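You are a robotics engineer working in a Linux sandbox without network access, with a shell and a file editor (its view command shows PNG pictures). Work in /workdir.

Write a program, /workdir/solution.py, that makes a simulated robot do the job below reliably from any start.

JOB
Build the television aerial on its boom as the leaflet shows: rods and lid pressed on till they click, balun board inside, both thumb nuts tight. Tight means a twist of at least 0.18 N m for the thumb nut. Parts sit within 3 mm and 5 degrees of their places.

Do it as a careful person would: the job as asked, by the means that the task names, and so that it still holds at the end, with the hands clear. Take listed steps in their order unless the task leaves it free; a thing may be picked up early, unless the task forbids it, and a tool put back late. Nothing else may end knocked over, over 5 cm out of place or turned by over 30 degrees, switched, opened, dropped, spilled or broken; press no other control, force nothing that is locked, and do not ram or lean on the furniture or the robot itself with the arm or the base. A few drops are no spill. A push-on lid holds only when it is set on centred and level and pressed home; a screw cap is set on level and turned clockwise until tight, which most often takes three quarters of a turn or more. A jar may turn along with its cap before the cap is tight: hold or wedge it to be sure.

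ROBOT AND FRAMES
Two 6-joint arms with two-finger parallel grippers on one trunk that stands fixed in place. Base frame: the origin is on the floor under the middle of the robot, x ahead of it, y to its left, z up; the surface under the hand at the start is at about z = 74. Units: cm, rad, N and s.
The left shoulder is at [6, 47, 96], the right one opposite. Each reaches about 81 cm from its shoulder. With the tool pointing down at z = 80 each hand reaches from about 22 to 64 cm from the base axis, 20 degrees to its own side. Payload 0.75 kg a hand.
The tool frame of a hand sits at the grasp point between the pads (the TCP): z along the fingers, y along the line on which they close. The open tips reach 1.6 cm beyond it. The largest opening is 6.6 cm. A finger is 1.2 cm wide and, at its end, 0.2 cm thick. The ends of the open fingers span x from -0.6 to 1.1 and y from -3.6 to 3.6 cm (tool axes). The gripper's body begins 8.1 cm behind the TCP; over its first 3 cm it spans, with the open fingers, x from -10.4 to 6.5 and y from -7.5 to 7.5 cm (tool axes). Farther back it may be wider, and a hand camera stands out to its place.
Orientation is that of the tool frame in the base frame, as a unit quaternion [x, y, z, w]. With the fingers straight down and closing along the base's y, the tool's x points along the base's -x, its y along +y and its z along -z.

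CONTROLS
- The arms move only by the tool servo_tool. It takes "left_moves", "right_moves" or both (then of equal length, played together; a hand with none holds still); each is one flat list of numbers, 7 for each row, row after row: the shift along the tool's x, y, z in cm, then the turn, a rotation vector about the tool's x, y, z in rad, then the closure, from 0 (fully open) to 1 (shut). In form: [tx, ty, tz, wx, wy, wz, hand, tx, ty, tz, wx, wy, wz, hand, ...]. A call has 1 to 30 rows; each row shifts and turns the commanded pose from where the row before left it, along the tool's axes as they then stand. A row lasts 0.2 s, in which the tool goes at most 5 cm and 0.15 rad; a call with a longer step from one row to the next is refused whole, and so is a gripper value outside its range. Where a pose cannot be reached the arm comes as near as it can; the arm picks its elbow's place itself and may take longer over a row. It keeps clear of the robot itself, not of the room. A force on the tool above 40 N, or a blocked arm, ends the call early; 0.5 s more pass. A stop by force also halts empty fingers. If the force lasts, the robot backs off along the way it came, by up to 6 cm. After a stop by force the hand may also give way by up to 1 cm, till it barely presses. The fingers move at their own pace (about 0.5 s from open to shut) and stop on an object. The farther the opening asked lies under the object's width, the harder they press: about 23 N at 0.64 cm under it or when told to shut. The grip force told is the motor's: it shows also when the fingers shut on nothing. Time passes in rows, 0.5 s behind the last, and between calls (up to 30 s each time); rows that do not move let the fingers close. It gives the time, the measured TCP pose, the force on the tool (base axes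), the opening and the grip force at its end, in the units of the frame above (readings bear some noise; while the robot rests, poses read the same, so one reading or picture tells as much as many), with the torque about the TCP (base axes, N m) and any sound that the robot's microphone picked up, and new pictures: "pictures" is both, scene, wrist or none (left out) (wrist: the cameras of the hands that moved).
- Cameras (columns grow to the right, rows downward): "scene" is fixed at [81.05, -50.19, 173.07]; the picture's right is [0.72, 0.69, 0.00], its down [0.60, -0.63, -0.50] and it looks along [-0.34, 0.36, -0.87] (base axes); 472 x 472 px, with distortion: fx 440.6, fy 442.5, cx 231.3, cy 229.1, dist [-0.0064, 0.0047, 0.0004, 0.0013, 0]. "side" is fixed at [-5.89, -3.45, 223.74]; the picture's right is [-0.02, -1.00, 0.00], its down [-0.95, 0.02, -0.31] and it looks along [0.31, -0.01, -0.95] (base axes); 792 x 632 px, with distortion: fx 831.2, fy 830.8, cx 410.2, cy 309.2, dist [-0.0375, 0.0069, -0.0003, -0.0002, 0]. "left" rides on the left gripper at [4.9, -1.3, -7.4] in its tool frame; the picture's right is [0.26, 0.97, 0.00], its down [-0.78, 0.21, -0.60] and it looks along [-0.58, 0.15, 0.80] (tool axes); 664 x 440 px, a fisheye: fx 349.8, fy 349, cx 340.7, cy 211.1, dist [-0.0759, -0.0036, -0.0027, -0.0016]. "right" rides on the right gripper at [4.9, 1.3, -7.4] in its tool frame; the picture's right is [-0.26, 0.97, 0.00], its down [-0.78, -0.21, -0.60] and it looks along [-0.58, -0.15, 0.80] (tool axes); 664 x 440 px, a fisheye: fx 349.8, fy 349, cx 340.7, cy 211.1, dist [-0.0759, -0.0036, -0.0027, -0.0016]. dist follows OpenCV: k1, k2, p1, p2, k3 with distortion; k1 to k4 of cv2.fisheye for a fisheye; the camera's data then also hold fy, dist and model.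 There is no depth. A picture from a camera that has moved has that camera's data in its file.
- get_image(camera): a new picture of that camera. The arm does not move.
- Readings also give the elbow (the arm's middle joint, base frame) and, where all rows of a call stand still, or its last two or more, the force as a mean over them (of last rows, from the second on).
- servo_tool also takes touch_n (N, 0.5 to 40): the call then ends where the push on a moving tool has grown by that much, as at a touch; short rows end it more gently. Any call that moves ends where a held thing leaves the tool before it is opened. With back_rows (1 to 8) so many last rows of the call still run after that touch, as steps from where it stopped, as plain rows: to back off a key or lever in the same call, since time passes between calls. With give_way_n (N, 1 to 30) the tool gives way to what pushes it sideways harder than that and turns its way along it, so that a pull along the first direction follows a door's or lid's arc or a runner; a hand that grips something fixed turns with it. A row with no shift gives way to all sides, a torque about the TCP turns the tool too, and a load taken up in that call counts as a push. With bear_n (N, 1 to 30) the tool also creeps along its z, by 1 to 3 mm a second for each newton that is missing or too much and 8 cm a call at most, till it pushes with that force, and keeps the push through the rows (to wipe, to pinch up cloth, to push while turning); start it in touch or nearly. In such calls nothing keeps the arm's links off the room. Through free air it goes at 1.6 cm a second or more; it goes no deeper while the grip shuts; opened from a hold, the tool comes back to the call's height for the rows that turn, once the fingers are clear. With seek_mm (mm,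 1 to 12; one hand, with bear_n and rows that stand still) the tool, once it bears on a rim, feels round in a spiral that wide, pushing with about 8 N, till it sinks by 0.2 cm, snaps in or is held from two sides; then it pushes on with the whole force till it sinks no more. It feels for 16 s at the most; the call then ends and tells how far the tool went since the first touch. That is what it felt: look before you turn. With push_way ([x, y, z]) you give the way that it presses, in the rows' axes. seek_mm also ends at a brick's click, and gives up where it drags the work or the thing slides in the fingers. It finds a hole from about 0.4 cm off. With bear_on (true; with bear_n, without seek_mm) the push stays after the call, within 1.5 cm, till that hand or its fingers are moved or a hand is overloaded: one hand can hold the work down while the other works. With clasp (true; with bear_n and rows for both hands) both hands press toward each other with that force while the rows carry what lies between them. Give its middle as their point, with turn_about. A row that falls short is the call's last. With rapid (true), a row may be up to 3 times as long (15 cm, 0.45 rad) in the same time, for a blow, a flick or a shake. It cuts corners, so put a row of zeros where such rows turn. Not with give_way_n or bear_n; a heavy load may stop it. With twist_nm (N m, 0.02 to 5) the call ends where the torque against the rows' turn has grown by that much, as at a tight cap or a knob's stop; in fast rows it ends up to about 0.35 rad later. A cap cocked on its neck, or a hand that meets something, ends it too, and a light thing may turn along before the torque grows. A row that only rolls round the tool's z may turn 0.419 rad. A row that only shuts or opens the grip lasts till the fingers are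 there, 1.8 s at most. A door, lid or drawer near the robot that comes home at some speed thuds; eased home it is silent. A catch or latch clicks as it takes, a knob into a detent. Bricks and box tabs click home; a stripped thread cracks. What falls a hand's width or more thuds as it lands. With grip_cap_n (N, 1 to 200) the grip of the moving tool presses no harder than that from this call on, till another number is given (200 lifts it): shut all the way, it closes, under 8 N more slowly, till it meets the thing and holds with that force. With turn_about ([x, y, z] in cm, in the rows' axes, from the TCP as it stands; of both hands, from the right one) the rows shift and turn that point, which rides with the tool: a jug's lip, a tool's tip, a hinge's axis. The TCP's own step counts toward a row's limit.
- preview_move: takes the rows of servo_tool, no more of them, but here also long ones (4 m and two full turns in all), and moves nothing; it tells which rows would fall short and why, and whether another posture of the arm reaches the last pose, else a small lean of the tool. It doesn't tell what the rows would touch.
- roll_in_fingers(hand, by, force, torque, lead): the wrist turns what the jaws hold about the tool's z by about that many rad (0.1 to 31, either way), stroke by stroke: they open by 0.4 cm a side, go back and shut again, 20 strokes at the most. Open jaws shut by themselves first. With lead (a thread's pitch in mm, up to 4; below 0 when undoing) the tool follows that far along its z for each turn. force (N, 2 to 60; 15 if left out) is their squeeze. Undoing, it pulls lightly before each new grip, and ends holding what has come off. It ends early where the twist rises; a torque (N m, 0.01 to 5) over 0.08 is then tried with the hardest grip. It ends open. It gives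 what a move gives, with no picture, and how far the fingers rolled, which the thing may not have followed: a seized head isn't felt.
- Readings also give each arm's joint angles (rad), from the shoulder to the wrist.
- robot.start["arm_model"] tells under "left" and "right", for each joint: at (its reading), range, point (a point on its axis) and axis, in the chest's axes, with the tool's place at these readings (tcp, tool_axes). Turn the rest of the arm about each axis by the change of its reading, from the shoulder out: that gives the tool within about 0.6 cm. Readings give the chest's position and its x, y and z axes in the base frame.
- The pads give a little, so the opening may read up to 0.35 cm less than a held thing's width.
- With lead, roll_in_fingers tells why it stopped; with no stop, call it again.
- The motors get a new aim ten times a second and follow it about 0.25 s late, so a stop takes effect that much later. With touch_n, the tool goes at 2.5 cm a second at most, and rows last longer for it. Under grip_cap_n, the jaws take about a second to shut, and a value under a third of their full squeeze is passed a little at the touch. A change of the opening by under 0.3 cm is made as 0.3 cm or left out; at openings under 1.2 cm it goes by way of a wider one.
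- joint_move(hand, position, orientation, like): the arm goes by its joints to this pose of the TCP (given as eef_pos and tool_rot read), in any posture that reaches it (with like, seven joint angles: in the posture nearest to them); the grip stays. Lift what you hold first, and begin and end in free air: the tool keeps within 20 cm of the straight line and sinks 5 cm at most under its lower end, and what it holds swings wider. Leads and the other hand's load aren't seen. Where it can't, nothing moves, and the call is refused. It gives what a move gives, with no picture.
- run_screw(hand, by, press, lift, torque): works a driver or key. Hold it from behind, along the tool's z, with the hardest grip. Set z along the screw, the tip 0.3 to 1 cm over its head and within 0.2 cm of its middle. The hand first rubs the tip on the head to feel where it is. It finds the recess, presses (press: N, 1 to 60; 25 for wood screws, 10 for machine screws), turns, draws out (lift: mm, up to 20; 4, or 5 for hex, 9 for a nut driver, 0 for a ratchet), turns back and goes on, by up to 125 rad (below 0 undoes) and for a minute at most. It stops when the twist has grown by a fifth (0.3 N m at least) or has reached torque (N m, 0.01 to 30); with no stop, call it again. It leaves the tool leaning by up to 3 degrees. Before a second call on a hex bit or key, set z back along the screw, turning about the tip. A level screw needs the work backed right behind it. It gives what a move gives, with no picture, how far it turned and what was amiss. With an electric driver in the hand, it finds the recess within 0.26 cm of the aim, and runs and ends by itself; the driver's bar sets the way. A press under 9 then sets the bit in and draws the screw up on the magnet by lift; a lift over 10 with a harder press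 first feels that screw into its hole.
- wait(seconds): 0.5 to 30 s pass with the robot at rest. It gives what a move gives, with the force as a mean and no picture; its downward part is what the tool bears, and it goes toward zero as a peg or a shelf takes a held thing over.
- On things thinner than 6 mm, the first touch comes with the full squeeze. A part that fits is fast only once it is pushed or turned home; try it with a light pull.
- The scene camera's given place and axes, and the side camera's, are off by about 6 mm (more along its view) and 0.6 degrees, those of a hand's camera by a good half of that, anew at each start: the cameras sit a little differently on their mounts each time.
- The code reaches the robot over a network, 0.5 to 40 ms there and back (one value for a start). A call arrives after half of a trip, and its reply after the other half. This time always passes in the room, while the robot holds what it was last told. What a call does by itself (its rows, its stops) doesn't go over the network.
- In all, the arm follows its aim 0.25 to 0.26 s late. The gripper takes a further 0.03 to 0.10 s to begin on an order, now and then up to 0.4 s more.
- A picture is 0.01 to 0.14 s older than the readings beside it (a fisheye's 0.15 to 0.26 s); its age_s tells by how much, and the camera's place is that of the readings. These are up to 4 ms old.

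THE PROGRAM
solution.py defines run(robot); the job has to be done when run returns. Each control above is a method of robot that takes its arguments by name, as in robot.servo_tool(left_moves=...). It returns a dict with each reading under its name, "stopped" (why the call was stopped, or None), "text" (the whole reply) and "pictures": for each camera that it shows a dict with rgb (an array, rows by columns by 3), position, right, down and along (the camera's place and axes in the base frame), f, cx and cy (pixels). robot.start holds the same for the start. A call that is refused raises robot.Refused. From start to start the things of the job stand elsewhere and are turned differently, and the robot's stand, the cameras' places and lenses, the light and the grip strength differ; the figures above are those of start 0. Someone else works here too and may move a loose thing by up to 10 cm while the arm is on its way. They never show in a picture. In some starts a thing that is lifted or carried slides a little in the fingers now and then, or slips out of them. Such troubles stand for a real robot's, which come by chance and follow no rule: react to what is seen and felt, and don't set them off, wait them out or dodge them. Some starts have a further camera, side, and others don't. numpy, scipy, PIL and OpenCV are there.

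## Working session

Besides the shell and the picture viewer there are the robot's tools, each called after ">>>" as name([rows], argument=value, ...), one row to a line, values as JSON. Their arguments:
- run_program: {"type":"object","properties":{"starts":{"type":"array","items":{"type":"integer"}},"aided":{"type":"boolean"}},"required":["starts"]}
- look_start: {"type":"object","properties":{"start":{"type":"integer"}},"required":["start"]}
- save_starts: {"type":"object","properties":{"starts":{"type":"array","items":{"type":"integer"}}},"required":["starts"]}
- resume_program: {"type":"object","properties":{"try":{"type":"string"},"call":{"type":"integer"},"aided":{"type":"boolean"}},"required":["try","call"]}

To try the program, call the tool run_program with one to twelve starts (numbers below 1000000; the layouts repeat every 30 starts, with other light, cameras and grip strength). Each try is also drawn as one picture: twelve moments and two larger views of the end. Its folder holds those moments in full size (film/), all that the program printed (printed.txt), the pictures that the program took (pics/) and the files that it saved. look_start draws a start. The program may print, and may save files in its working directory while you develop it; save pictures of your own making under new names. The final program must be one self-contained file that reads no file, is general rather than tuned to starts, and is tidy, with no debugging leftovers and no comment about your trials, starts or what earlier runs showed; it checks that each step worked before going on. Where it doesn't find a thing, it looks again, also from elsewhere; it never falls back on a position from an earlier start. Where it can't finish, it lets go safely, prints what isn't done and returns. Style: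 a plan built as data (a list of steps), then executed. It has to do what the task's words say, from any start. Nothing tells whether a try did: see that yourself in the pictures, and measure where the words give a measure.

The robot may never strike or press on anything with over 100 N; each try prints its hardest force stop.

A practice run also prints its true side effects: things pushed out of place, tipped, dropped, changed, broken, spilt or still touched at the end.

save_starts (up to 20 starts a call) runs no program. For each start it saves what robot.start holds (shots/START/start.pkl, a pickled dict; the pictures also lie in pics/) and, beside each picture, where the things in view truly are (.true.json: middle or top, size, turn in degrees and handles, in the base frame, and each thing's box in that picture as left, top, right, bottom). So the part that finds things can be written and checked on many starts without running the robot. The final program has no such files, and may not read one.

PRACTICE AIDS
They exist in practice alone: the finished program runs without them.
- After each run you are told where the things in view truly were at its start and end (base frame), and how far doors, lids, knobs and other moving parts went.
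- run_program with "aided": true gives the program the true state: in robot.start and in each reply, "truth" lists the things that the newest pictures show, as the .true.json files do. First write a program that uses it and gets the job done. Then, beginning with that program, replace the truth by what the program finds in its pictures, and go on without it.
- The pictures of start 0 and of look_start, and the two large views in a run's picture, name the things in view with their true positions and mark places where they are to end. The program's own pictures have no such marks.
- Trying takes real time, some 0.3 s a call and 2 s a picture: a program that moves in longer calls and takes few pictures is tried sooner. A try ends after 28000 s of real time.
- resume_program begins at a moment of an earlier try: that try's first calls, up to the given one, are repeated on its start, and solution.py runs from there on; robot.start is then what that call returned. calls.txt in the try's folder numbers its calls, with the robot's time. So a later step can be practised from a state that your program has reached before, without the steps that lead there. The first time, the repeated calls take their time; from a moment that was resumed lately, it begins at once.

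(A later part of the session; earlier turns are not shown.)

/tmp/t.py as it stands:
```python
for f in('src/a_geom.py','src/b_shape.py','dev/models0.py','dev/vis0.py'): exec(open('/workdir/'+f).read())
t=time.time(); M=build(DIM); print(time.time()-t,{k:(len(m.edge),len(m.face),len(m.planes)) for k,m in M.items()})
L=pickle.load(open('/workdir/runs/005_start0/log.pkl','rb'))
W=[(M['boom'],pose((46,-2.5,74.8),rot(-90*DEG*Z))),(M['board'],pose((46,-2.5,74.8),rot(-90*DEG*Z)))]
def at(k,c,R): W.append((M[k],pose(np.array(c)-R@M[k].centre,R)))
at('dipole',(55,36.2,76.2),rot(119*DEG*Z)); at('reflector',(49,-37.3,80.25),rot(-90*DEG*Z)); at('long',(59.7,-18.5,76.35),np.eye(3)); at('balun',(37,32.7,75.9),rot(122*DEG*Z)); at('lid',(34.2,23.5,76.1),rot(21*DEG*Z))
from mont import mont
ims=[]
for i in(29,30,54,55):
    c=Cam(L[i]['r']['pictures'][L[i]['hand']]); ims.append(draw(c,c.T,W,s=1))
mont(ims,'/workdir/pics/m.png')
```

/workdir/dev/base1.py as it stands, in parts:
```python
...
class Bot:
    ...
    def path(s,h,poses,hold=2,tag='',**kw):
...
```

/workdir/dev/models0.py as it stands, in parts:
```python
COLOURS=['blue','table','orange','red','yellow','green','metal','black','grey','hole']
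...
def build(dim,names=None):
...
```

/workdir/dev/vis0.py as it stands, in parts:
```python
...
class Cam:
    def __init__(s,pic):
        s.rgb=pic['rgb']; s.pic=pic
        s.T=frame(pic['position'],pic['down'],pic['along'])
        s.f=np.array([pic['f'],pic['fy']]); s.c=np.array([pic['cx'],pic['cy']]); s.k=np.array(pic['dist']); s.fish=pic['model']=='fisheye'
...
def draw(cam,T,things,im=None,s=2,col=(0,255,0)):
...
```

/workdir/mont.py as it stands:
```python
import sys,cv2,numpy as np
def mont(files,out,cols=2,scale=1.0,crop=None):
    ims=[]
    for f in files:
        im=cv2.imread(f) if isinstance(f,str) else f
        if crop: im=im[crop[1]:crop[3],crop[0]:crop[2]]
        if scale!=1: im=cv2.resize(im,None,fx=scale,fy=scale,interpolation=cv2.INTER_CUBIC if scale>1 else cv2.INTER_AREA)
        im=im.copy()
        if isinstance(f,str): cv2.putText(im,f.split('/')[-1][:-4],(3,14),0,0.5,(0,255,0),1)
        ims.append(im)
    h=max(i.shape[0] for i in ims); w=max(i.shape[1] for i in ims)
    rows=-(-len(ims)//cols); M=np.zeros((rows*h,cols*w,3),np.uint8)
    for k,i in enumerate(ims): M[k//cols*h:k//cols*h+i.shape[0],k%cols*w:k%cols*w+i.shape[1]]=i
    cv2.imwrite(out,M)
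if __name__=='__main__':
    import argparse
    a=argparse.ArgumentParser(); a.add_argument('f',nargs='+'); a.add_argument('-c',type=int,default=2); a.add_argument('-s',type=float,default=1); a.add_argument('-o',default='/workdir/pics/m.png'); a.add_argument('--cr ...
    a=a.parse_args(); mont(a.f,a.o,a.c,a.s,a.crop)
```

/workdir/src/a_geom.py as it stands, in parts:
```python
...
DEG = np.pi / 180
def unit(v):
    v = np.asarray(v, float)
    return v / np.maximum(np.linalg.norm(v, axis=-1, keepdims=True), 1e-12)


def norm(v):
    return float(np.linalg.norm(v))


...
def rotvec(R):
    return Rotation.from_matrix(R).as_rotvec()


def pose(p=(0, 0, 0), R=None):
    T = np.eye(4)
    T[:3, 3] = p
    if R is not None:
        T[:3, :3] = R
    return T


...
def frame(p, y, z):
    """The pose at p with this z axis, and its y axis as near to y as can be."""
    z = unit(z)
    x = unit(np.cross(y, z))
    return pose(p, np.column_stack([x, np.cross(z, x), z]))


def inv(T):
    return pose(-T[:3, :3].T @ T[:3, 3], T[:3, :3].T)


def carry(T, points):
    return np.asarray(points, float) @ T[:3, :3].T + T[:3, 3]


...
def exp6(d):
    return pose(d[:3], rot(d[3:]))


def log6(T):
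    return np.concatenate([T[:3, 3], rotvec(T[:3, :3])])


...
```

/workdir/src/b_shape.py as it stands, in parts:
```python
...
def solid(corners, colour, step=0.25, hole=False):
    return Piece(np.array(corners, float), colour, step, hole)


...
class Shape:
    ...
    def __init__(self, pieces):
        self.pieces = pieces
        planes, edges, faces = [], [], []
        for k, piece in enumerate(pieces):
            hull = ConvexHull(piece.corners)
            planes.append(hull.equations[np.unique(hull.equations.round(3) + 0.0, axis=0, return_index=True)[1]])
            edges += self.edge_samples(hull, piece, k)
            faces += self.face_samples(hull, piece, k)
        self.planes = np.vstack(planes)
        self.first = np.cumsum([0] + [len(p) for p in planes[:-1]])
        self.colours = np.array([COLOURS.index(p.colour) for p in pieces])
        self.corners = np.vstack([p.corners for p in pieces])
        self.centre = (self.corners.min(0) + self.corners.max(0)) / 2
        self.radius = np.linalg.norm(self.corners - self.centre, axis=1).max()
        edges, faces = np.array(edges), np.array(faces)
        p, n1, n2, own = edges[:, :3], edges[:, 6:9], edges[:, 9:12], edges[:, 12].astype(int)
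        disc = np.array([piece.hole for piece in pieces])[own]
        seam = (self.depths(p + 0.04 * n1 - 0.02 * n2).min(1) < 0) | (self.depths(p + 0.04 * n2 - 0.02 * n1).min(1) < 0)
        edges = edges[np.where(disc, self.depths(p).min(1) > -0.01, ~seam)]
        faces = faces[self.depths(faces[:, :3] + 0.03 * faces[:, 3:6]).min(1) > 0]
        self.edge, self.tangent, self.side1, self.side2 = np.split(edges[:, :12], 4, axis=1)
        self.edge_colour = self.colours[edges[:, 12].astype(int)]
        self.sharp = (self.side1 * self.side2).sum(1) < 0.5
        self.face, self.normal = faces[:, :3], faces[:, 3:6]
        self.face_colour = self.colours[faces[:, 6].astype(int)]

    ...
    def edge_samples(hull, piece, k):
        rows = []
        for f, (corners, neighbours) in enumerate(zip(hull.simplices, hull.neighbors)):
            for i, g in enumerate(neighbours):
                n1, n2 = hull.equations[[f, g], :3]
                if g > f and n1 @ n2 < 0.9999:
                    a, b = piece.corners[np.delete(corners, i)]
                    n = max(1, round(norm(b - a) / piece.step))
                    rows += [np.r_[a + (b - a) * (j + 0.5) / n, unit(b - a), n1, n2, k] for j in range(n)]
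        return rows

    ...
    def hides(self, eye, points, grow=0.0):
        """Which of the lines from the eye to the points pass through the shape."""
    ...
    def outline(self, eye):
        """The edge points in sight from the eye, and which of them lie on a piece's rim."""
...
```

View /workdir/pics/m.png

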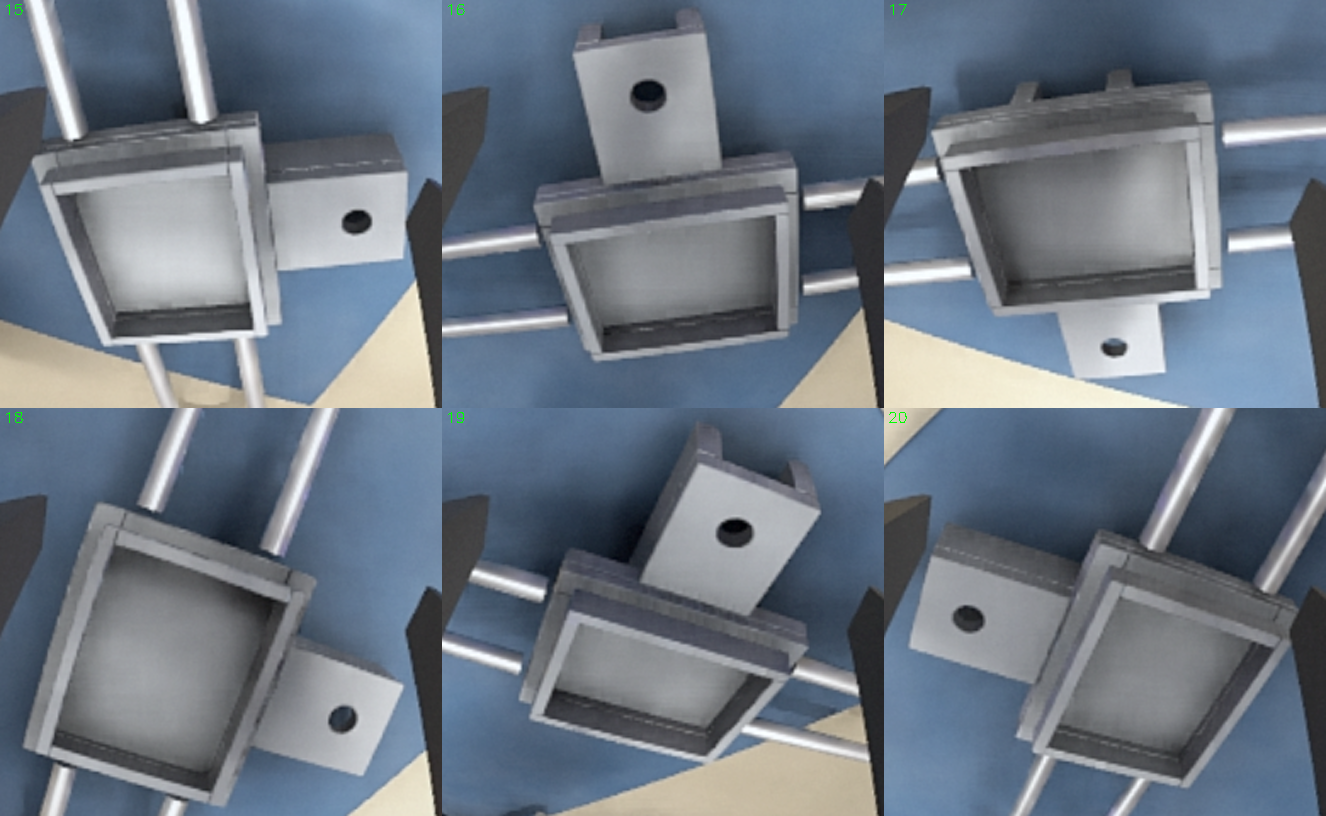

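```bash
cd /workdir; sed -i '1i import sys; sys.path.append("/workdir")' /tmp/t.py; python3 /tmp/t.py
```

```text
0.24694132804870605 {'boom': (1108, 1016, 216), 'short': (592, 298, 38), 'long': (688, 314, 38), 'nut': (328, 167, 66), 'balun': (198, 366, 12), 'lid': (212, 811, 6), 'dipole': (2033, 1383, 302), 'reflector': (2826, 940, 186), 'board': (336, 1248, 6)}
```

View /workdir/pics/m.png

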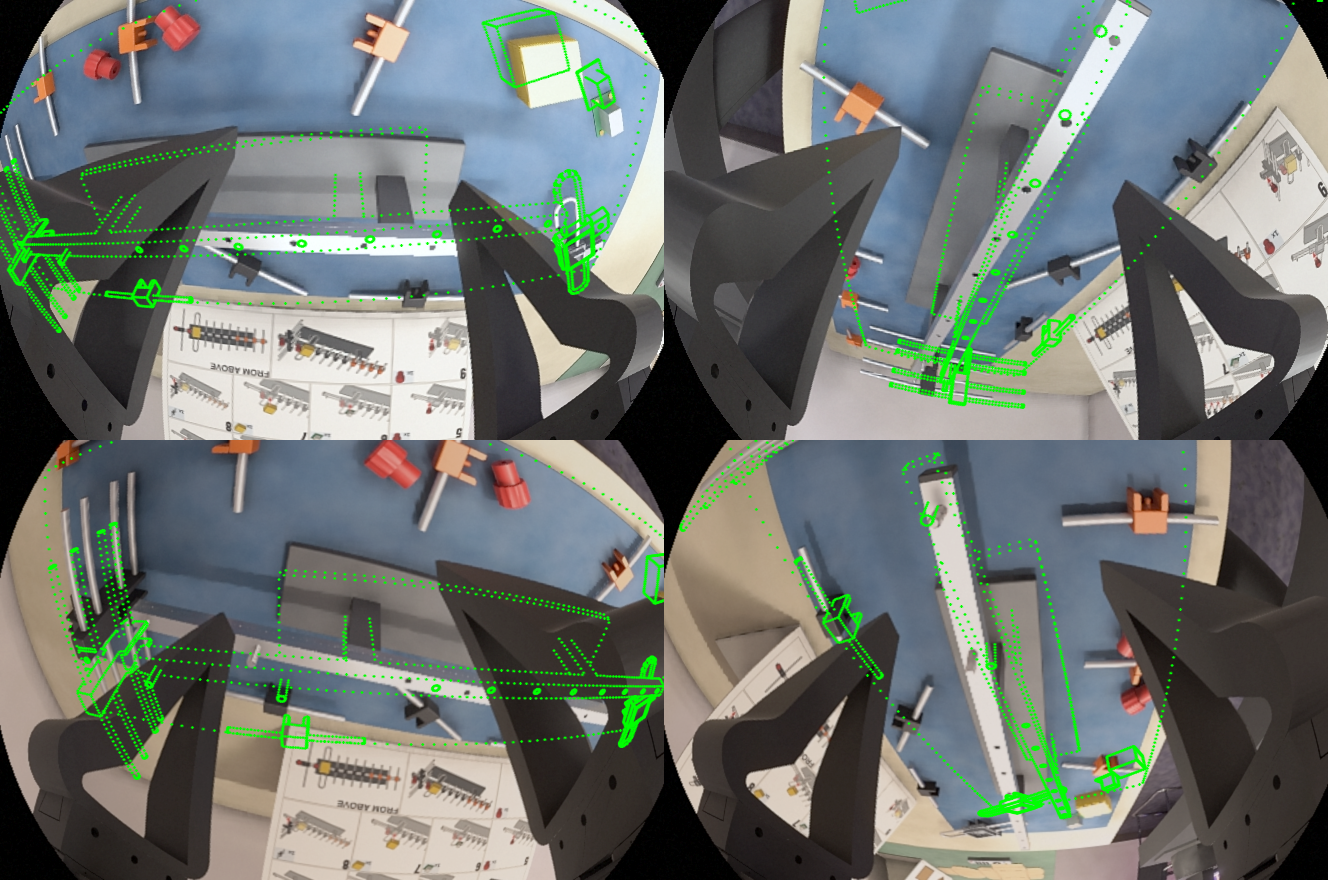

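```bash
cd /workdir; cat > dev/pre.py <<'E'
import sys; sys.path.append("/workdir")
for f in('src/a_geom.py','src/b_shape.py','dev/models0.py','dev/vis0.py'): exec(open('/workdir/'+f).read())
from mont import mont
def grid(im,s,x0=0,y0=0,step=50):
    for x in range(-(-x0//step)*step,x0+int(im.shape[1]/s),step):
        cv2.line(im,(int((x-x0+.5)*s),0),(int((x-x0+.5)*s),8),(0,255,255),1); cv2.putText(im,str(x),(int((x-x0)*s)-10,20),0,0.4,(0,255,255),1)
    for y in range(-(-y0//step)*step,y0+int(im.shape[0]/s),step):
        cv2.line(im,(0,int((y-y0+.5)*s)),(8,int((y-y0+.5)*s)),(0,255,255),1); cv2.putText(im,str(y),(10,int((y-y0)*s)+4),0,0.4,(0,255,255),1)
    return im
E
cat > /tmp/t.py <<'E'
exec(open('/workdir/dev/pre.py').read())
L=pickle.load(open('/workdir/runs/005_start0/log.pkl','rb'))
ims=[]
for i in(55,58):
    im=L[i]['r']['pictures']['right']['rgb'][100:,:,::-1]
    ims.append(cv2.resize((255*(im/255.)**0.5).astype(np.uint8),None,fx=2,fy=2,interpolation=cv2.INTER_CUBIC))
mont(ims,'/workdir/pics/m.png',1)
E
python3 /tmp/t.py
```

```text
(no output)
```

View /workdir/pics/m.png

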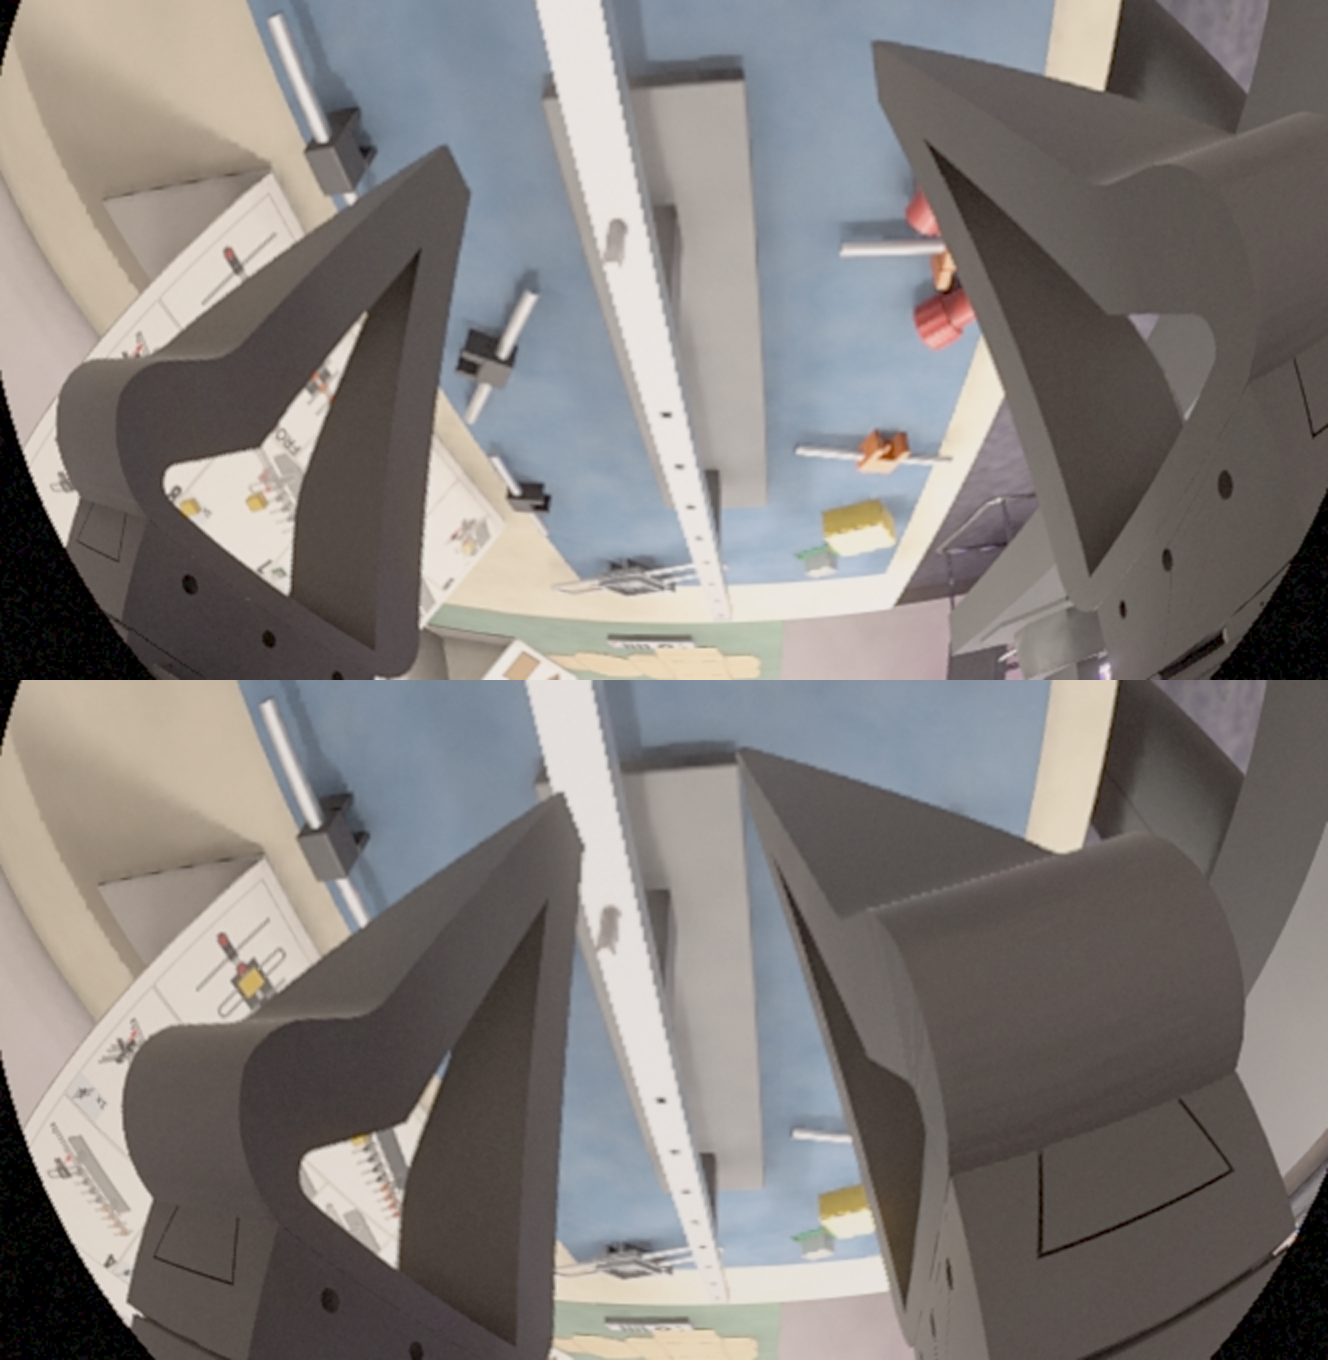

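```bash
cd /workdir; cat >> dev/vis0.py <<'E'
def ray(s,u):
    u=np.asarray(u,float).reshape(-1,1,2); K=np.array([[s.f[0],0,s.c[0]],[0,s.f[1],s.c[1]],[0,0,1]])
    v=(cv2.fisheye.undistortPoints(u,K,s.k) if s.fish else cv2.undistortPoints(u,K,s.k))[:,0]
    return unit(np.c_[v,np.ones(len(v))])
Cam.ray=ray
def tool(r,h): return pose(r[h+'_eef_pos'],Rotation.from_quat(r[h+'_tool_rot']).as_matrix())
E
cat > /tmp/t.py <<'E'
exec(open('/workdir/dev/pre.py').read())
L=pickle.load(open('/workdir/runs/005_start0/log.pkl','rb'))
for i in (1,20,40,55,58):
    h=L[i]['hand']; c=Cam(L[i]['r']['pictures'][h]); m=inv(tool(L[i]['r'],h))@c.T; print(h,m[:3,3],m[:3,2])
def bp(pts,y,oy):
    u=(np.array(pts,float)-[0,oy]+.5)/2-.5+[0,100]; v=c.ray(u)@m[:3,:3].T
    print(m[:3,3]+v*((y-m[1,3])/v[:,1])[:,None])
bp([(447,146),(470,193),(235,352),(120,400),(145,520),(415,660),(420,250),(375,650)],-3.3,0)
bp([(873,42),(880,100),(1105,185),(1180,167),(1255,300),(1075,600),(925,140),(1090,575)],3.3,0)
bp([(565,792),(583,848),(375,1015),(245,1075),(275,1225),(547,900),(515,1343)],-1.295,680)
# stereo of points on the moving finger
def st(a,b,dy):
    ua=(np.array(a,float)+.5)/2-.5+[0,100]; ub=(np.array(b,float)-[0,680]+.5)/2-.5+[0,100]
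    va=(c.ray(ua)@m[:3,:3].T)[0]; vb=(c.ray(ub)@m[:3,:3].T)[0]
    t=np.linalg.lstsq(np.c_[va,-vb],np.array([0,-dy,0]),rcond=None)[0]; print('st',m[:3,3]+t[0]*va, t[0]*va-t[1]*vb+[0,dy,0])
for a,b in [((447,146),(565,792)),((470,193),(583,848)),((420,250),(547,900)),((375,650),(515,1343)),((189,584),(330,1300)),((125,515),(238,1217)),((120,561),(233,1283)),((78,540),(155,1256))]: st(a,b,2.005)
for a,b in [((873,42),(738,747)),((925,140),(775,858)),((1090,575),(905,1310)),((1225,485),(950,1272)),((1313,436),(1040,1255))]: st(a,b,-2.005)
E
python3 /tmp/t.py
```

```text
left [ 4.796 -1.289 -7.428] [-0.577  0.153  0.802]
left [ 4.88  -1.241 -7.438] [-0.576  0.151  0.803]
right [ 4.858  1.35  -7.424] [-0.576 -0.153  0.803]
right [ 4.763  1.311 -7.422] [-0.576 -0.154  0.803]
right [ 4.795  1.29  -7.41 ] [-0.576 -0.152  0.803]
[[ 0.933 -3.3    1.104]
 [ 0.06  -3.3    1.105]
 [ 2.174 -3.3   -4.247]
 [ 2.941 -3.3   -5.516]
 [ 2.325 -3.3   -6.155]
 [-1.389 -3.3   -5.65 ]
 [ 0.526 -3.3   -0.852]
 [-0.684 -3.3   -5.806]]
[[ 0.066  3.3    3.059]
 [-1.11   3.3    3.179]
 [ 2.237  3.3   -4.382]
 [ 2.87   3.3   -5.137]
 [ 2.721  3.3   -5.963]
 [-1.298  3.3   -5.813]
 [-0.208  3.3    0.255]
 [-0.721  3.3   -5.783]]
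[[ 1.087 -1.295  0.794]
 [ 0.276 -1.295  0.626]
 [ 2.467 -1.295 -4.658]
 [ 3.152 -1.295 -5.758]
 [ 2.642 -1.295 -6.311]
 [ 0.82  -1.295 -1.289]
 [ 0.023 -1.295 -5.985]]
st [ 0.732 -3.539  1.548] [-0.012  0.    -0.005]
st [-0.31  -3.659  1.771] [0.044 0.001 0.025]
st [ 0.089 -3.77  -0.181] [-0.008  0.    -0.005]
st [-1.953 -4.363 -5.435] [-0.011  0.001 -0.036]
st [ 1.056 -4.337 -6.129] [-0.     0.    -0.001]
st [ 1.78  -4.769 -5.885] [-0.014  0.    -0.026]
st [ 1.686 -4.749 -6.384] [0.002 0.    0.006]
st [ 1.739 -5.89  -6.398] [0.002 0.    0.006]
st [0.662 3.047 1.74 ] [-0.035 -0.001 -0.016]
st [-0.002  3.217 -0.06 ] [ 0.067 -0.003  0.045]
st [-1.933  3.742 -5.426] [-0.007 -0.    -0.023]
st [ 0.98   3.836 -6.108] [-0.004 -0.    -0.011]
st [ 1.69   4.178 -6.399] [-0.001 -0.    -0.004]
```

```bash
cd /workdir; cat > src/e_fit.py <<'E'

# ------------------------------------------------- fitting shapes to pictures


class Belief:
    """A pose that pictures may correct; spread is its doubt along and about its own axes."""

    def __init__(self, T, spread=None):
        self.T = self.prior = T
        self.info = None
        if spread is not None:
            self.info = np.diag(np.asarray(spread, float) ** -2) if np.ndim(spread) == 1 else np.linalg.inv(spread)


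Sight = namedtuple('Sight', 'view camera shape body')


def spread(cm, degrees):
    return np.r_[np.ones(3) * cm, np.ones(3) * degrees * DEG]


def relative(sight):
    return inv(sight.camera.T) @ sight.body.T


def in_sight(sight, points, others):
    """Which points (camera frame) are in the picture and behind neither fingers nor other things."""
    clear = sight.view.usable(sight.view.pixels(points))
    for other in others:
        if other.view is sight.view and other is not sight and clear.any():
            back = inv(relative(other))
            eye, p = back[:3, 3], carry(back, points)
            along = p - eye
            t = np.clip((along @ (other.shape.centre - eye)) / (along * along).sum(1), 0, 1)
            near = clear & (np.linalg.norm(eye + t[:, None] * along - other.shape.centre, axis=1) < other.shape.radius)
            if near.any():
                clear[near] = ~other.shape.hides(eye, p[near] - 0.15 * unit(along[near]), 0.03)
    return clear


def edge_points(sight, others):
    """The shape's visible edge points: camera frame place, pixel, outward normal in the picture."""
    shape, view, T = sight.shape, sight.view, relative(sight)
    index, rim = shape.outline(inv(T)[:3, 3])
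    p = carry(T, shape.edge[index])
    keep = in_sight(sight, p, others)
    index, rim, p = index[keep], rim[keep], p[keep]
    uv, J = view.pixels(p), view.pixel_jacobian(p)
    along = np.einsum('nij,nj->ni', J, shape.tangent[index] @ T[:3, :3].T)
    out = np.einsum('nij,nj->ni', J, (shape.side1[index] + shape.side2[index]) @ T[:3, :3].T)
    normal = unit(along[:, ::-1] * [1, -1])
    normal *= np.where((normal * out).sum(1) < 0, -1, 1)[:, None]
    weight = np.clip(np.linalg.norm(along, axis=1) * shape.spacing[index] / 6, 0, 1.5)
    return index, rim, p, uv, normal, np.einsum('ni,nij->nj', normal, J), weight


def fit(sights, reaches=(8, 4, 3), covers=()):
    """Moves the beliefs till the shapes' edges lie on edges of the pictures.

    Gives each sight's share of supported edge points and their number, and leaves on each belief the
    covariance that remains."""
    free = []
    for belief in [b for s in sights for b in (s.camera, s.body)]:
        if belief.info is not None and not any(belief is b for b in free):
            free.append(belief)
    slot = {id(b): slice(6 * k, 6 * k + 6) for k, b in enumerate(free)}
    size, everything = 6 * len(free), list(sights) + list(covers)
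    for reach in reaches:
        rows, offsets, strengths, weights, owner = [], [], [], [], []
        for k, sight in enumerate(sights):
            index, rim, p, uv, normal, slope, weight = edge_points(sight, everything)
            J = np.zeros((len(p), size))
            if id(sight.camera) in slot:
                J[:, slot[id(sight.camera)]] = -np.hstack([slope, np.cross(p, slope)])
            if id(sight.body) in slot:
                local = slope @ relative(sight)[:3, :3]
                J[:, slot[id(sight.body)]] = np.hstack([local, np.cross(sight.shape.edge[index], local)])
            offset, strength = sight.view.edges_across(uv, normal, reach, sight.shape.edge_colour[index], rim)
            rows.append(J), offsets.append(offset), strengths.append(strength)
            weights.append(weight), owner.append(np.full(len(p), k))
        J, offset, strength, weight, owner = map(np.concatenate, (rows, offsets, strengths, weights, owner))
        prior, pull = np.zeros((size, size)), np.zeros(size)
        for b in free:
            prior[slot[id(b)], slot[id(b)]] = b.info
            pull[slot[id(b)]] = b.info @ log6(inv(b.T) @ b.prior)
        step = np.zeros(size)
        for sigma in np.geomspace(0.6 * reach, max(0.7, 0.15 * reach), 8):
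            share = strength * np.exp(-0.5 * ((offset - (J @ step)[:, None]) / sigma) ** 2)
            share /= share.sum(1, keepdims=True) + 0.08
            trust = weight * 0.25 / max(sigma, 1.0) ** 2
            H = J.T @ (J * (trust * share.sum(1))[:, None]) + prior
            step = np.linalg.solve(H, J.T @ (trust * (share * offset).sum(1)) + pull)
        for b in free:
            b.T = b.T @ exp6(step[slot[id(b)]])
    covariance = np.linalg.inv(H)
    for b in free:
        b.covariance = covariance[slot[id(b)], slot[id(b)]]
    hit = (strength * (np.abs(offset - (J @ step)[:, None]) < 1.3)).max(1) > 0.15
    total = np.bincount(owner, weight, len(sights))
    return np.bincount(owner, weight * hit, len(sights)) / np.maximum(total, 1e-6), total

E
python3 - <<'E'
import re
s=open('/workdir/src/b_shape.py').read()
s=s.replace("n1, n2, k] for j in range(n)]","n1, n2, k, norm(b - a) / n]\n                             for j in range(n)]")
s=s.replace("        self.sharp =","        self.spacing = edges[:, 13]\n        self.sharp =")
open('/workdir/src/b_shape.py','w').write(s)
E
cat > src/d_view.py <<'E'

# ------------------------------------------------------------------ pictures


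def sample(image, uv):
    """The image's values at these (fractional) pixels."""
    flat = np.asarray(uv, np.float32).reshape(-1, 2)
    padded = np.zeros((-(-max(len(flat), 1) // 256) * 256, 2), np.float32)
    padded[:len(flat)] = flat
    values = cv2.remap(image, padded.reshape(-1, 256, 2), None, cv2.INTER_LINEAR, borderMode=cv2.BORDER_REPLICATE)
    return values.reshape(len(padded), -1)[:len(flat)].reshape(np.shape(uv)[:-1] + image.shape[2:])


def ramp(x, a, b):
    return np.clip((x - a) / (b - a), 0, 1)


class View:
    """A picture with its lens, its usable pixels and how well each pixel suits each colour."""

    def __init__(self, picture):
        self.rgb = np.asarray(picture['rgb'])
        self.read = frame(picture['position'], picture['down'], picture['along'])
        self.focal = np.array([picture['f'], picture.get('fy', picture['f'])], float)
        self.centre = np.array([picture['cx'], picture['cy']], float)
        self.dist = np.array(picture.get('dist', np.zeros(5)), float)
        self.fisheye = picture.get('model') == 'fisheye'
        self.tone = cv2.GaussianBlur(np.log(self.rgb.astype(np.float32) + 25), (0, 0), 0.6)
        self.clear = np.zeros(self.rgb.shape[:2], np.uint8)
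        self.clear[4:-4, 4:-4] = 1
        if self.fisheye:
            v, u = np.indices(self.clear.shape)
            self.clear[np.hypot(u - self.centre[0], v - self.centre[1]) > 0.92 * self.focal[0]] = 0
        self.suits = colour_maps(self.rgb)

    def pixels(self, p):
        """Where points given in the camera's frame fall."""
        k, r = self.dist, np.hypot(p[..., 0], p[..., 1]) + 1e-9
        if self.fisheye:
            t = np.minimum(np.arctan2(r, p[..., 2]), 1.4)
            bent = t * (1 + np.polyval(np.r_[k[::-1], 0], t * t))
        else:
            t = np.minimum(r / np.maximum(p[..., 2], 1e-3), 1.5)
            bent = t * (1 + k[0] * t ** 2 + k[1] * t ** 4)
        return p[..., :2] * (bent / r)[..., None] * self.focal + self.centre

    def pixel_jacobian(self, p):
        here = self.pixels(p)
        return np.stack([(self.pixels(p + 1e-3 * axis) - here) / 1e-3 for axis in np.eye(3)], axis=-1)

    def rays(self, uv):
        K = np.array([[self.focal[0], 0, self.centre[0]], [0, self.focal[1], self.centre[1]], [0, 0, 1]])
        undistort = cv2.fisheye.undistortPoints if self.fisheye else cv2.undistortPoints
        flat = undistort(np.asarray(uv, float).reshape(-1, 1, 2), K, self.dist)[:, 0]
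        return unit(np.column_stack([flat, np.ones(len(flat))]))

    def index(self, uv):
        h, w = self.clear.shape
        return np.clip(uv[..., 1] + 0.5, 0, h - 1).astype(int), np.clip(uv[..., 0] + 0.5, 0, w - 1).astype(int)

    def usable(self, uv):
        return self.clear[self.index(uv)] > 0

    def cover(self, shape, T, margin=3):
        """Takes what the shape (at T in the camera's frame) hides out of the usable pixels."""
        mask = np.zeros_like(self.clear)
        for piece in shape.pieces:
            a, b = np.triu_indices(len(piece.corners))
            t = np.linspace(0, 1, 7)[:, None, None]
            p = carry(T, (piece.corners[a] * t + piece.corners[b] * (1 - t)).reshape(-1, 3))
            p = p[p[:, 2] > 0.3]
            if len(p) > 2:
                cv2.fillConvexPoly(mask, cv2.convexHull(self.pixels(p).round().astype(np.int32)), 1)
        self.clear[cv2.dilate(mask, np.ones((2 * margin + 1,) * 2, np.uint8)) > 0] = 0

    def edges_across(self, uv, normal, reach, colour, rim, most=4):
        """The likeliest edges on a short line across each point: their offsets and strengths."""
        steps = np.arange(-reach - 3, reach + 4)
        line = uv[:, None] + steps[:, None] * normal[:, None]
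        side = 1.5 * (normal[:, ::-1] * [1, -1])[:, None]
        left, middle, right = (sample(self.tone, line + s * side) for s in (-1, 0, 1))
        tone = (left + middle + right) / 3
        across = np.linalg.norm(tone[:, 2:] - tone[:, :-2], axis=2)
        slant = np.linalg.norm(left - right, axis=2)[:, 1:-1]
        a, b, c = across[:, 1:-3], across[:, 2:-2], across[:, 3:-1]
        strength = ramp(b, 0.03, 0.25) ** 0.7 * ramp(slant[:, 2:-2] / (b + 1e-6), 1.2, 0.5) * ((b > a) & (b >= c))
        offset = steps[3:-3] + np.clip(0.5 * (a - c) / np.minimum(a - 2 * b + c, -1e-6), -0.5, 0.5)
        rows, columns = self.index(line)
        suits = self.suits[colour[:, None], rows, columns]
        inside, outside = suits[:, 1:-5], suits[:, 5:-1]
        strength *= (0.15 + 0.85 * inside) * np.where(rim[:, None], 1 - 0.5 * outside, 0.5)
        strength *= self.clear[rows, columns][:, 3:-3]
        best = np.argsort(-strength, axis=1)[:, :most]
        return np.take_along_axis(offset, best, 1), np.take_along_axis(strength, best, 1)

E
cat > dev/col0.py <<'E'
def colour_maps(rgb):
    hsv=cv2.cvtColor(cv2.GaussianBlur(rgb,(0,0),0.7).astype(np.float32)/255,cv2.COLOR_RGB2HSV)
    h,s,v=hsv[...,0],hsv[...,1],hsv[...,2]
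    def hue(c,a,b): return ramp(np.abs((h-c+180)%360-180),b,a)
    blue=hue(213,15,30)*ramp(s,0.15,0.28)
    m=dict(blue=blue,table=hue(38,12,22)*ramp(s,0.08,0.18)*ramp(s,0.6,0.5),orange=hue(20,9,14)*ramp(s,0.3,0.5),red=hue(0,7,12)*ramp(s,0.35,0.55),yellow=np.maximum(hue(50,12,20)*ramp(s,0.15,0.3),ramp(v,0.92,0.97)),green=hue(145,25,45)*ramp(s,0.1,0.25),
      metal=np.maximum(ramp(s,0.32,0.2),0.3),black=ramp(v,0.45,0.25)*np.maximum(ramp(s,0.45,0.25),ramp(v,0.15,0.08)),grey=ramp(s,0.32,0.2),hole=ramp(v,0.8,0.5))
    return np.array([m[c] for c in COLOURS])
def finger_pieces(w,s):
    y=w/2
    blade=[(x,s*(y+t),1.6) for x in(-0.35,0.85) for t in(0,0.2)]+[(x,s*(y+t),-5.0) for x in(-2.3,2.2) for t in(0.65,2.6)]
    base=[(x,s*(y+t),z) for x,z in((-2.5,-5),(1.8,-4.2),(2.6,-4.9),(2.8,-5.6),(2.3,-6.3),(2.0,-8),(-2.5,-8)) for t in(0.6,3.0)]
    return [solid(blade,'black'),solid(base,'black',1)]
E
sed -i "s#for f in(.*): exec#for f in('src/a_geom.py','src/b_shape.py','dev/models0.py','dev/vis0.py','dev/col0.py','src/d_view.py','src/e_fit.py'): exec#" dev/pre.py
cat >> dev/pre.py <<'E'
class _V(View):
    pix=View.pixels
def getview(e,h=None,fingers=True):
    h=h or e['hand']; v=_V(e['r']['pictures'][h]); v.tool=tool(e['r'],h); v.mount=inv(v.tool)@v.read; v.w=e['r'][h+'_width']; v.h=h; v.q=np.delete(e['r'][h+'_joint angles'],2)
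    if fingers:
        class S: pieces=finger_pieces(v.w,1)+finger_pieces(v.w,-1)
        v.cover(S,inv(v.mount),10)
    return v
E
cat > /tmp/t.py <<'E'
exec(open('/workdir/dev/pre.py').read())
L=pickle.load(open('/workdir/runs/005_start0/log.pkl','rb'))
ims=[]
for i in(29,55,58,60):
    v=getview(L[i]); im=v.rgb[:,:,::-1].copy(); im[v.clear==0,1]=120; im[...,2]=np.where(v.suits[0]>0.5,0,im[...,2]); ims.append(im)
mont(ims,'/workdir/pics/m.png',2,0.8)
E
python3 /tmp/t.py
```

```text
(no output)
```

View /workdir/pics/m.png

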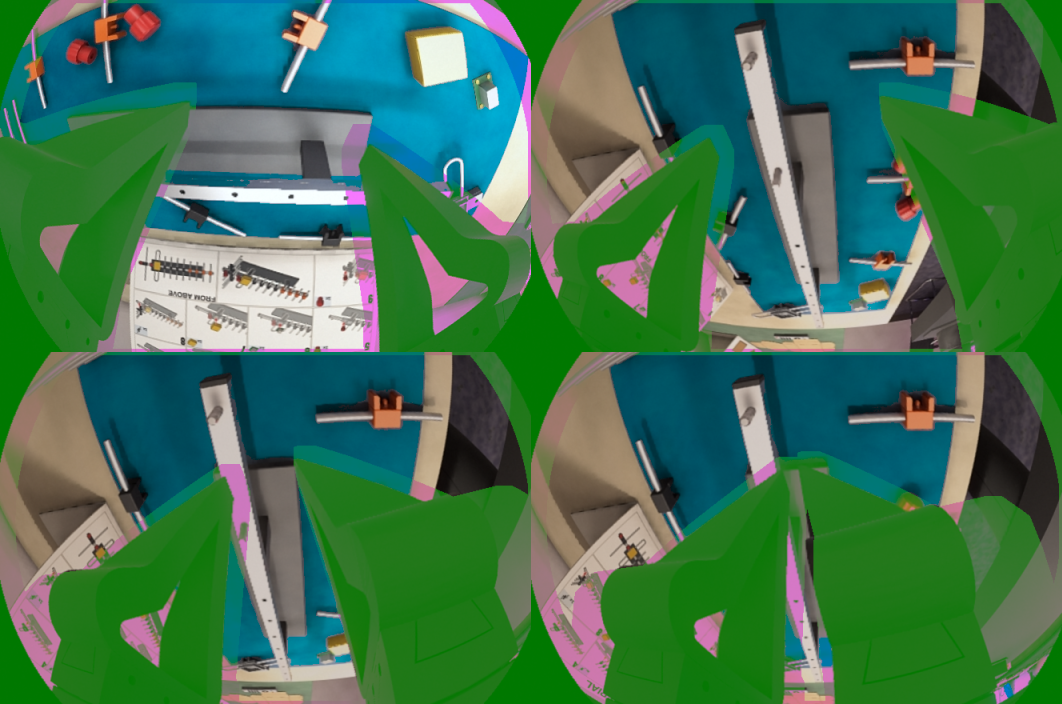

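```bash
cd /workdir; cat > dev/world0.py <<'E'
def world0(M):
    B=pose((46,-2.5,74.8),rot(-90*DEG*Z))
    W=[('boom',B),('board',B)]
    def at(k,c,R): W.append((k,pose(np.array(c)-R@M[k].centre,R)))
    rz=lambda a:rot(a*DEG*Z); side=rot(90*DEG*Y)
    at('dipole',(55,36.2,76.2),rz(119)); at('reflector',(49,-37.3,80.25),rz(-90)); at('long',(59.7,-18.5,76.35),np.eye(3)); at('balun',(37,32.7,75.9),rz(122)); at('lid',(34.2,23.5,76.1),rz(21))
    for k,x,y,a in[('short',34,10,65),('short',31.9,-9.2,-96),('short',33.6,-24.9,88),('short',33.7,-45.4,-176),('long',60.9,16,-5),('long',57.7,-2.8,143),('long',56.7,-47.1,77)]: at(k,(x,y,75.7),rz(a)@side)
    at('nut',(32.1,-5.1,76.1),rz(-141+180)@side); at('nut',(33.8,-13.5,76.1),rz(64+180)@side)
    return W
def coarse(v,M,W,T0,rng,n=1500):
    """colour score over random camera poses"""
    P=[];C=[];wt=[]
    for k,T in W:
        sh=M[k]
        if k=='board': continue
        p=carry(T,sh.face); nn=sh.normal@T[:3,:3].T; ok=((T0[:3,3]-p)*nn).sum(1)>0; ok&=nn[:,2]>0.3
        i=np.flatnonzero(ok); i=rng.choice(i,min(len(i),150 if k=='boom' else 40),replace=False); P.append(p[i]); C.append(sh.face_colour[i]); wt.append(np.ones(len(i)))
    B=W[1][1]; t=np.linspace(-1,1,40)
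    for o,c in((-0.7,0),(0.7,1)):
        p=np.vstack([np.c_[t*45,0*t+s*(17+o),0*t] for s in(-1,1)]+[np.c_[0*t[::2]+s*(45+o),t[::2]*17,0*t[::2]] for s in(-1,1)]); P.append(carry(B,p)); C.append(np.full(len(p),c)); wt.append(np.ones(len(p)))
    P,C=np.vstack(P),np.concatenate(C)
    S=v.suits.copy(); S[6]=S[8]; S[6:9]*=1-S[0]; S[1:]-=0.5*S[0]
    S=np.array([cv2.GaussianBlur(s,(0,0),2) for s in S])
    best=np.zeros(6); 
    def score(d):
        T=T0@inv(v.mount)@exp6(d)@v.mount; uv=v.pixels(carry(inv(T),P)); r,c=v.index(uv); u=v.clear[r,c]>0
        return (S[C,r,c][u].sum())/(u.sum()+20)-0.003*((d/spread(0.7,4))**2).sum(),T
    bs,bT=score(best)
    for sc in(1,0.5,0.25,0.12):
        c=best.copy()
        for _ in range(n//4):
            d=c+rng.normal(size=6)*spread(0.5,4)*sc; s,T=score(d)
            if s>bs: bs,bT,best=s,T,d
    return bT
E
cat > /tmp/t.py <<'E'
exec(open('/workdir/dev/pre.py').read()); exec(open('/workdir/dev/world0.py').read())
L=pickle.load(open('/workdir/runs/005_start0/log.pkl','rb')); M=build(DIM); W=world0(M); rng=np.random.default_rng(0)
out={}; ims=[]
for i in range(1,56):
    v=getview(L[i]); T=coarse(v,M,W,v.read,rng,2400)
    cam=Belief(T,spread(1,3)); S=[Sight(v,cam,M[k],Belief(P)) for k,P in W]
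    sup,n=fit(S,(12,8,5,3)); out[i]=cam.T
    e=cam.T@inv(v.mount); print(i,v.h,'dp',(e[:3,3]-v.tool[:3,3]).round(2),'tool rot',(log6(inv(v.tool)@e)[3:]/DEG).round(1),'world rot',(rotvec(e[:3,:3]@v.tool[:3,:3].T)/DEG).round(1),'sup %.2f %d'%((sup*n).sum()/n.sum(),n.sum()))
    if i in(29,30,54,55,21,47): ims.append(draw(v,cam.T,[(M[k],P) for k,P in W],s=1))
pickle.dump(out,open('/workdir/dev/cams0.pkl','wb')); mont(ims,'/workdir/pics/m.png')
E
time python3 /tmp/t.py
```

```text
1 left dp [-0.48 -0.96 -0.48] tool rot [ 1.2 -2.  -5.6] world rot [-2.  -1.2  5.6] sup 0.56 648
2 left dp [-0.48 -0.64 -0.41] tool rot [-1.7 -1.1 -5.6] world rot [-1.8 -1.   5.6] sup 0.54 459
3 left dp [ 0.27 -0.25 -0.44] tool rot [-0.5  2.  -6.2] world rot [-1.6  1.4  6.2] sup 0.35 413
4 left dp [-0.28 -0.79 -0.5 ] tool rot [ 2.3 -0.4 -5.2] world rot [-0.8 -0.6  5.6] sup 0.43 278
5 left dp [-0.39 -0.92 -0.35] tool rot [-0.7 -2.3 -5.7] world rot [-2.4  0.   5.7] sup 0.60 832
6 left dp [-0.3  -0.98 -0.4 ] tool rot [ 1.6 -1.5 -5.6] world rot [-1.6 -1.4  5.6] sup 0.66 559
7 left dp [-0.32 -0.64 -0.46] tool rot [-1.5 -1.2 -5.6] world rot [-1.2 -1.4  5.6] sup 0.65 628
8 left dp [ 0.04 -0.57 -0.5 ] tool rot [ 2.  -0.6 -5.5] world rot [ 0.5 -0.2  5.9] sup 0.77 287
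9 left dp [-0.12 -0.74 -0.44] tool rot [ 1.1 -2.  -5.7] world rot [-1.1 -1.9  5.7] sup 0.76 485
10 left dp [-0.23 -0.33 -0.44] tool rot [-2.1 -0.4 -5.5] world rot [-0.5 -2.   5.5] sup 0.67 593
11 left dp [ 0.19 -0.53 -0.55] tool rot [ 1.2  1.1 -5.5] world rot [-1.1 -1.1  5.5] sup 0.77 308
12 left dp [-0.14 -0.4  -0.66] tool rot [ 1.1 -1.6 -5.7] world rot [ 2.  -0.6  5.6] sup 0.76 312
13 left dp [-0.06 -0.24 -0.54] tool rot [-1.4  1.2 -5.4] world rot [-0.6 -1.7  5.4] sup 0.69 381
14 left dp [-0.27  0.15 -0.53] tool rot [-2.1  0.6 -5.6] world rot [0.5 0.4 5.9] sup 0.58 525
15 left dp [-0.16 -0.46 -0.44] tool rot [ 0.1 -2.7 -5.3] world rot [-0.1 -2.6  5.4] sup 0.74 420
16 left dp [-0.34 -0.11 -0.46] tool rot [-2.8  0.1 -6. ] world rot [ 0.1 -2.7  6.1] sup 0.62 633
17 left dp [ 0.14 -0.41 -0.35] tool rot [ 2.7  0.3 -5.3] world rot [-0.3 -2.6  5.4] sup 0.67 460
18 left dp [-0.29 -0.41 -0.65] tool rot [ 1.2 -2.1 -5.6] world rot [ 2.2 -1.1  5.5] sup 0.72 559
19 left dp [-0.26 -0.19 -0.5 ] tool rot [-3.2 -1.3 -5.4] world rot [ 0.  -2.5  5.9] sup 0.67 433
20 left dp [-0.13  0.1  -0.45] tool rot [-1.4  2.2 -5.9] world rot [-0.1 -2.5  5.9] sup 0.73 628
21 left dp [-0.16 -0.48 -0.51] tool rot [ 1.3 -2.1 -5.8] world rot [ 1.2 -1.6  6. ] sup 0.64 546
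22 left dp [-0.23 -0.44 -0.06] tool rot [ 2.7 -1.3 -2.9] world rot [-3.6  0.6  2.1] sup 0.57 165
23 left dp [-0.27 -0.36 -0.51] tool rot [-2.3 -0.9 -5.6] world rot [-0.9 -1.2  6. ] sup 0.60 504
24 left dp [-0.29 -0.78 -0.53] tool rot [ 1.2 -2.3 -5.6] world rot [-1.2 -2.2  5.7] sup 0.70 449
25 left dp [-0.39 -0.48 -0.43] tool rot [-2.4 -1.  -5.7] world rot [-1.  -2.3  5.7] sup 0.69 793
26 left dp [-0.5  -0.66 -0.63] tool rot [ 1.1 -2.2 -5.7] world rot [ 1.4 -2.1  5.7] sup 0.69 502
27 left dp [-0.45 -0.79 -0.49] tool rot [ 1.2 -2.6 -5.6] world rot [-2.4 -1.8  5.5] sup 0.64 554
28 left dp [-0.41 -0.53 -0.34] tool rot [-2.2 -1.5 -5.6] world rot [-1.4 -0.6  6. ] sup 0.66 804
29 left dp [-0.51 -0.91 -0.46] tool rot [ 1.2 -2.3 -5.7] world rot [-1.9 -1.7  5.7] sup 0.65 792
30 left dp [-0.45 -0.4  -0.37] tool rot [-2.4 -1.1 -5.6] world rot [-1.  -1.4  6. ] sup 0.67 902
31 left dp [ 0.1  -0.48 -0.27] tool rot [-0.6 -1.9 -5.9] world rot [ 0.7 -1.7  5.9] sup 0.65 298
32 right dp [ 0.02  0.8  -0.31] tool rot [ 3.2 -5.  -9.6] world rot [-3.3 -5.   9.5] sup 0.50 751
33 right dp [-0.18  0.4  -0.09] tool rot [ 4.5  1.4 -9.9] world rot [-2.9 -3.8  9.9] sup 0.58 587
34 right dp [ 0.51  0.55 -0.12] tool rot [-5.2 -2.4 -9. ] world rot [-4.1 -4.1  9. ] sup 0.50 559
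35 right dp [ 0.18  0.09 -0.2 ] tool rot [-1.8  3.6 -9.3] world rot [-3.5 -2.3  9.2] sup 0.67 398
36 right dp [ 0.39  0.34 -0.05] tool rot [ 7.1  1.1 -5.5] world rot [-2.8 -3.3  7.9] sup 0.59 383
37 right dp [-0.01  0.76 -0.15] tool rot [  3.3  -3.7 -10.4] world rot [-3.4 -3.8 10.3] sup 0.48 615
38 right dp [-0.05  0.31  0.03] tool rot [  1.1   3.1 -10.5] world rot [-3.2 -1.2 10.4] sup 0.55 360
39 right dp [ 0.42  0.62 -0.02] tool rot [ -3.3  -4.  -10.2] world rot [-4.  -3.4 10.2] sup 0.65 394
40 right dp [ 0.03  0.62 -0.15] tool rot [ 5.2 -4.8 -8.2] world rot [-5.3 -4.8  8.1] sup 0.62 570
41 right dp [-0.1   0.05  0.09] tool rot [ 3.2  5.2 -8.2] world rot [-5.3 -3.3  8.2] sup 0.64 743
42 right dp [-0.04  0.28 -0.49] tool rot [ 6.7 -3.9 -4.1] world rot [-4.3 -4.   6.5] sup 0.74 572
43 right dp [0.42 0.66 0.12] tool rot [-1.2 -7.  -7.8] world rot [-5.4 -4.6  7.8] sup 0.59 647
44 right dp [-0.18  0.66 -0.15] tool rot [ 5.5 -3.9 -8.1] world rot [-4.5 -5.9  7.5] sup 0.72 599
45 right dp [-0.58  0.17 -0.42] tool rot [ 2.4  4.9 -8.8] world rot [-4.9 -4.6  7.9] sup 0.59 814
46 right dp [0.05 0.04 0.08] tool rot [ 5.4 -2.9 -8.7] world rot [-5.4 -3.   8.6] sup 0.54 423
47 right dp [-0.07 -0.26  0.2 ] tool rot [ 0.6  6.  -8.4] world rot [-6.  -0.7  8.4] sup 0.60 982
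48 right dp [-0.73  0.04 -0.66] tool rot [  1.9   4.1 -10.1] world rot [-5.8 -1.9  9.2] sup 0.48 815
49 right dp [ 0.63 -0.09  0.19] tool rot [-2.6 -5.4 -7. ] world rot [-5.4 -2.7  7. ] sup 0.52 619
50 right dp [ 0.07 -0.31  0.24] tool rot [-4.   5.3 -7.9] world rot [-6.6 -0.5  7.9] sup 0.50 795
51 right dp [ 0.22 -0.17  0.25] tool rot [ 7.1  1.  -5.3] world rot [-4.8 -1.7  7.3] sup 0.66 539
52 right dp [-0.7   0.54 -0.18] tool rot [ 3.9  3.4 -9.4] world rot [-6.  -3.7  8.1] sup 0.58 352
53 right dp [-0.67  1.05  0.42] tool rot [  2.9  -3.8 -10.6] world rot [-4.9 -4.8  9.5] sup 0.69 218
54 right dp [ 0.02  0.55 -0.21] tool rot [ 6.2 -3.8 -7.3] world rot [-4.5 -5.7  7.3] sup 0.64 920
55 right dp [-0.35 -0.2  -0.23] tool rot [ 1.9  5.6 -8.5] world rot [-5.6 -3.4  7.9] sup 0.68 905
real	0m32.251s
user	0m42.921s
sys	0m0.372s
```

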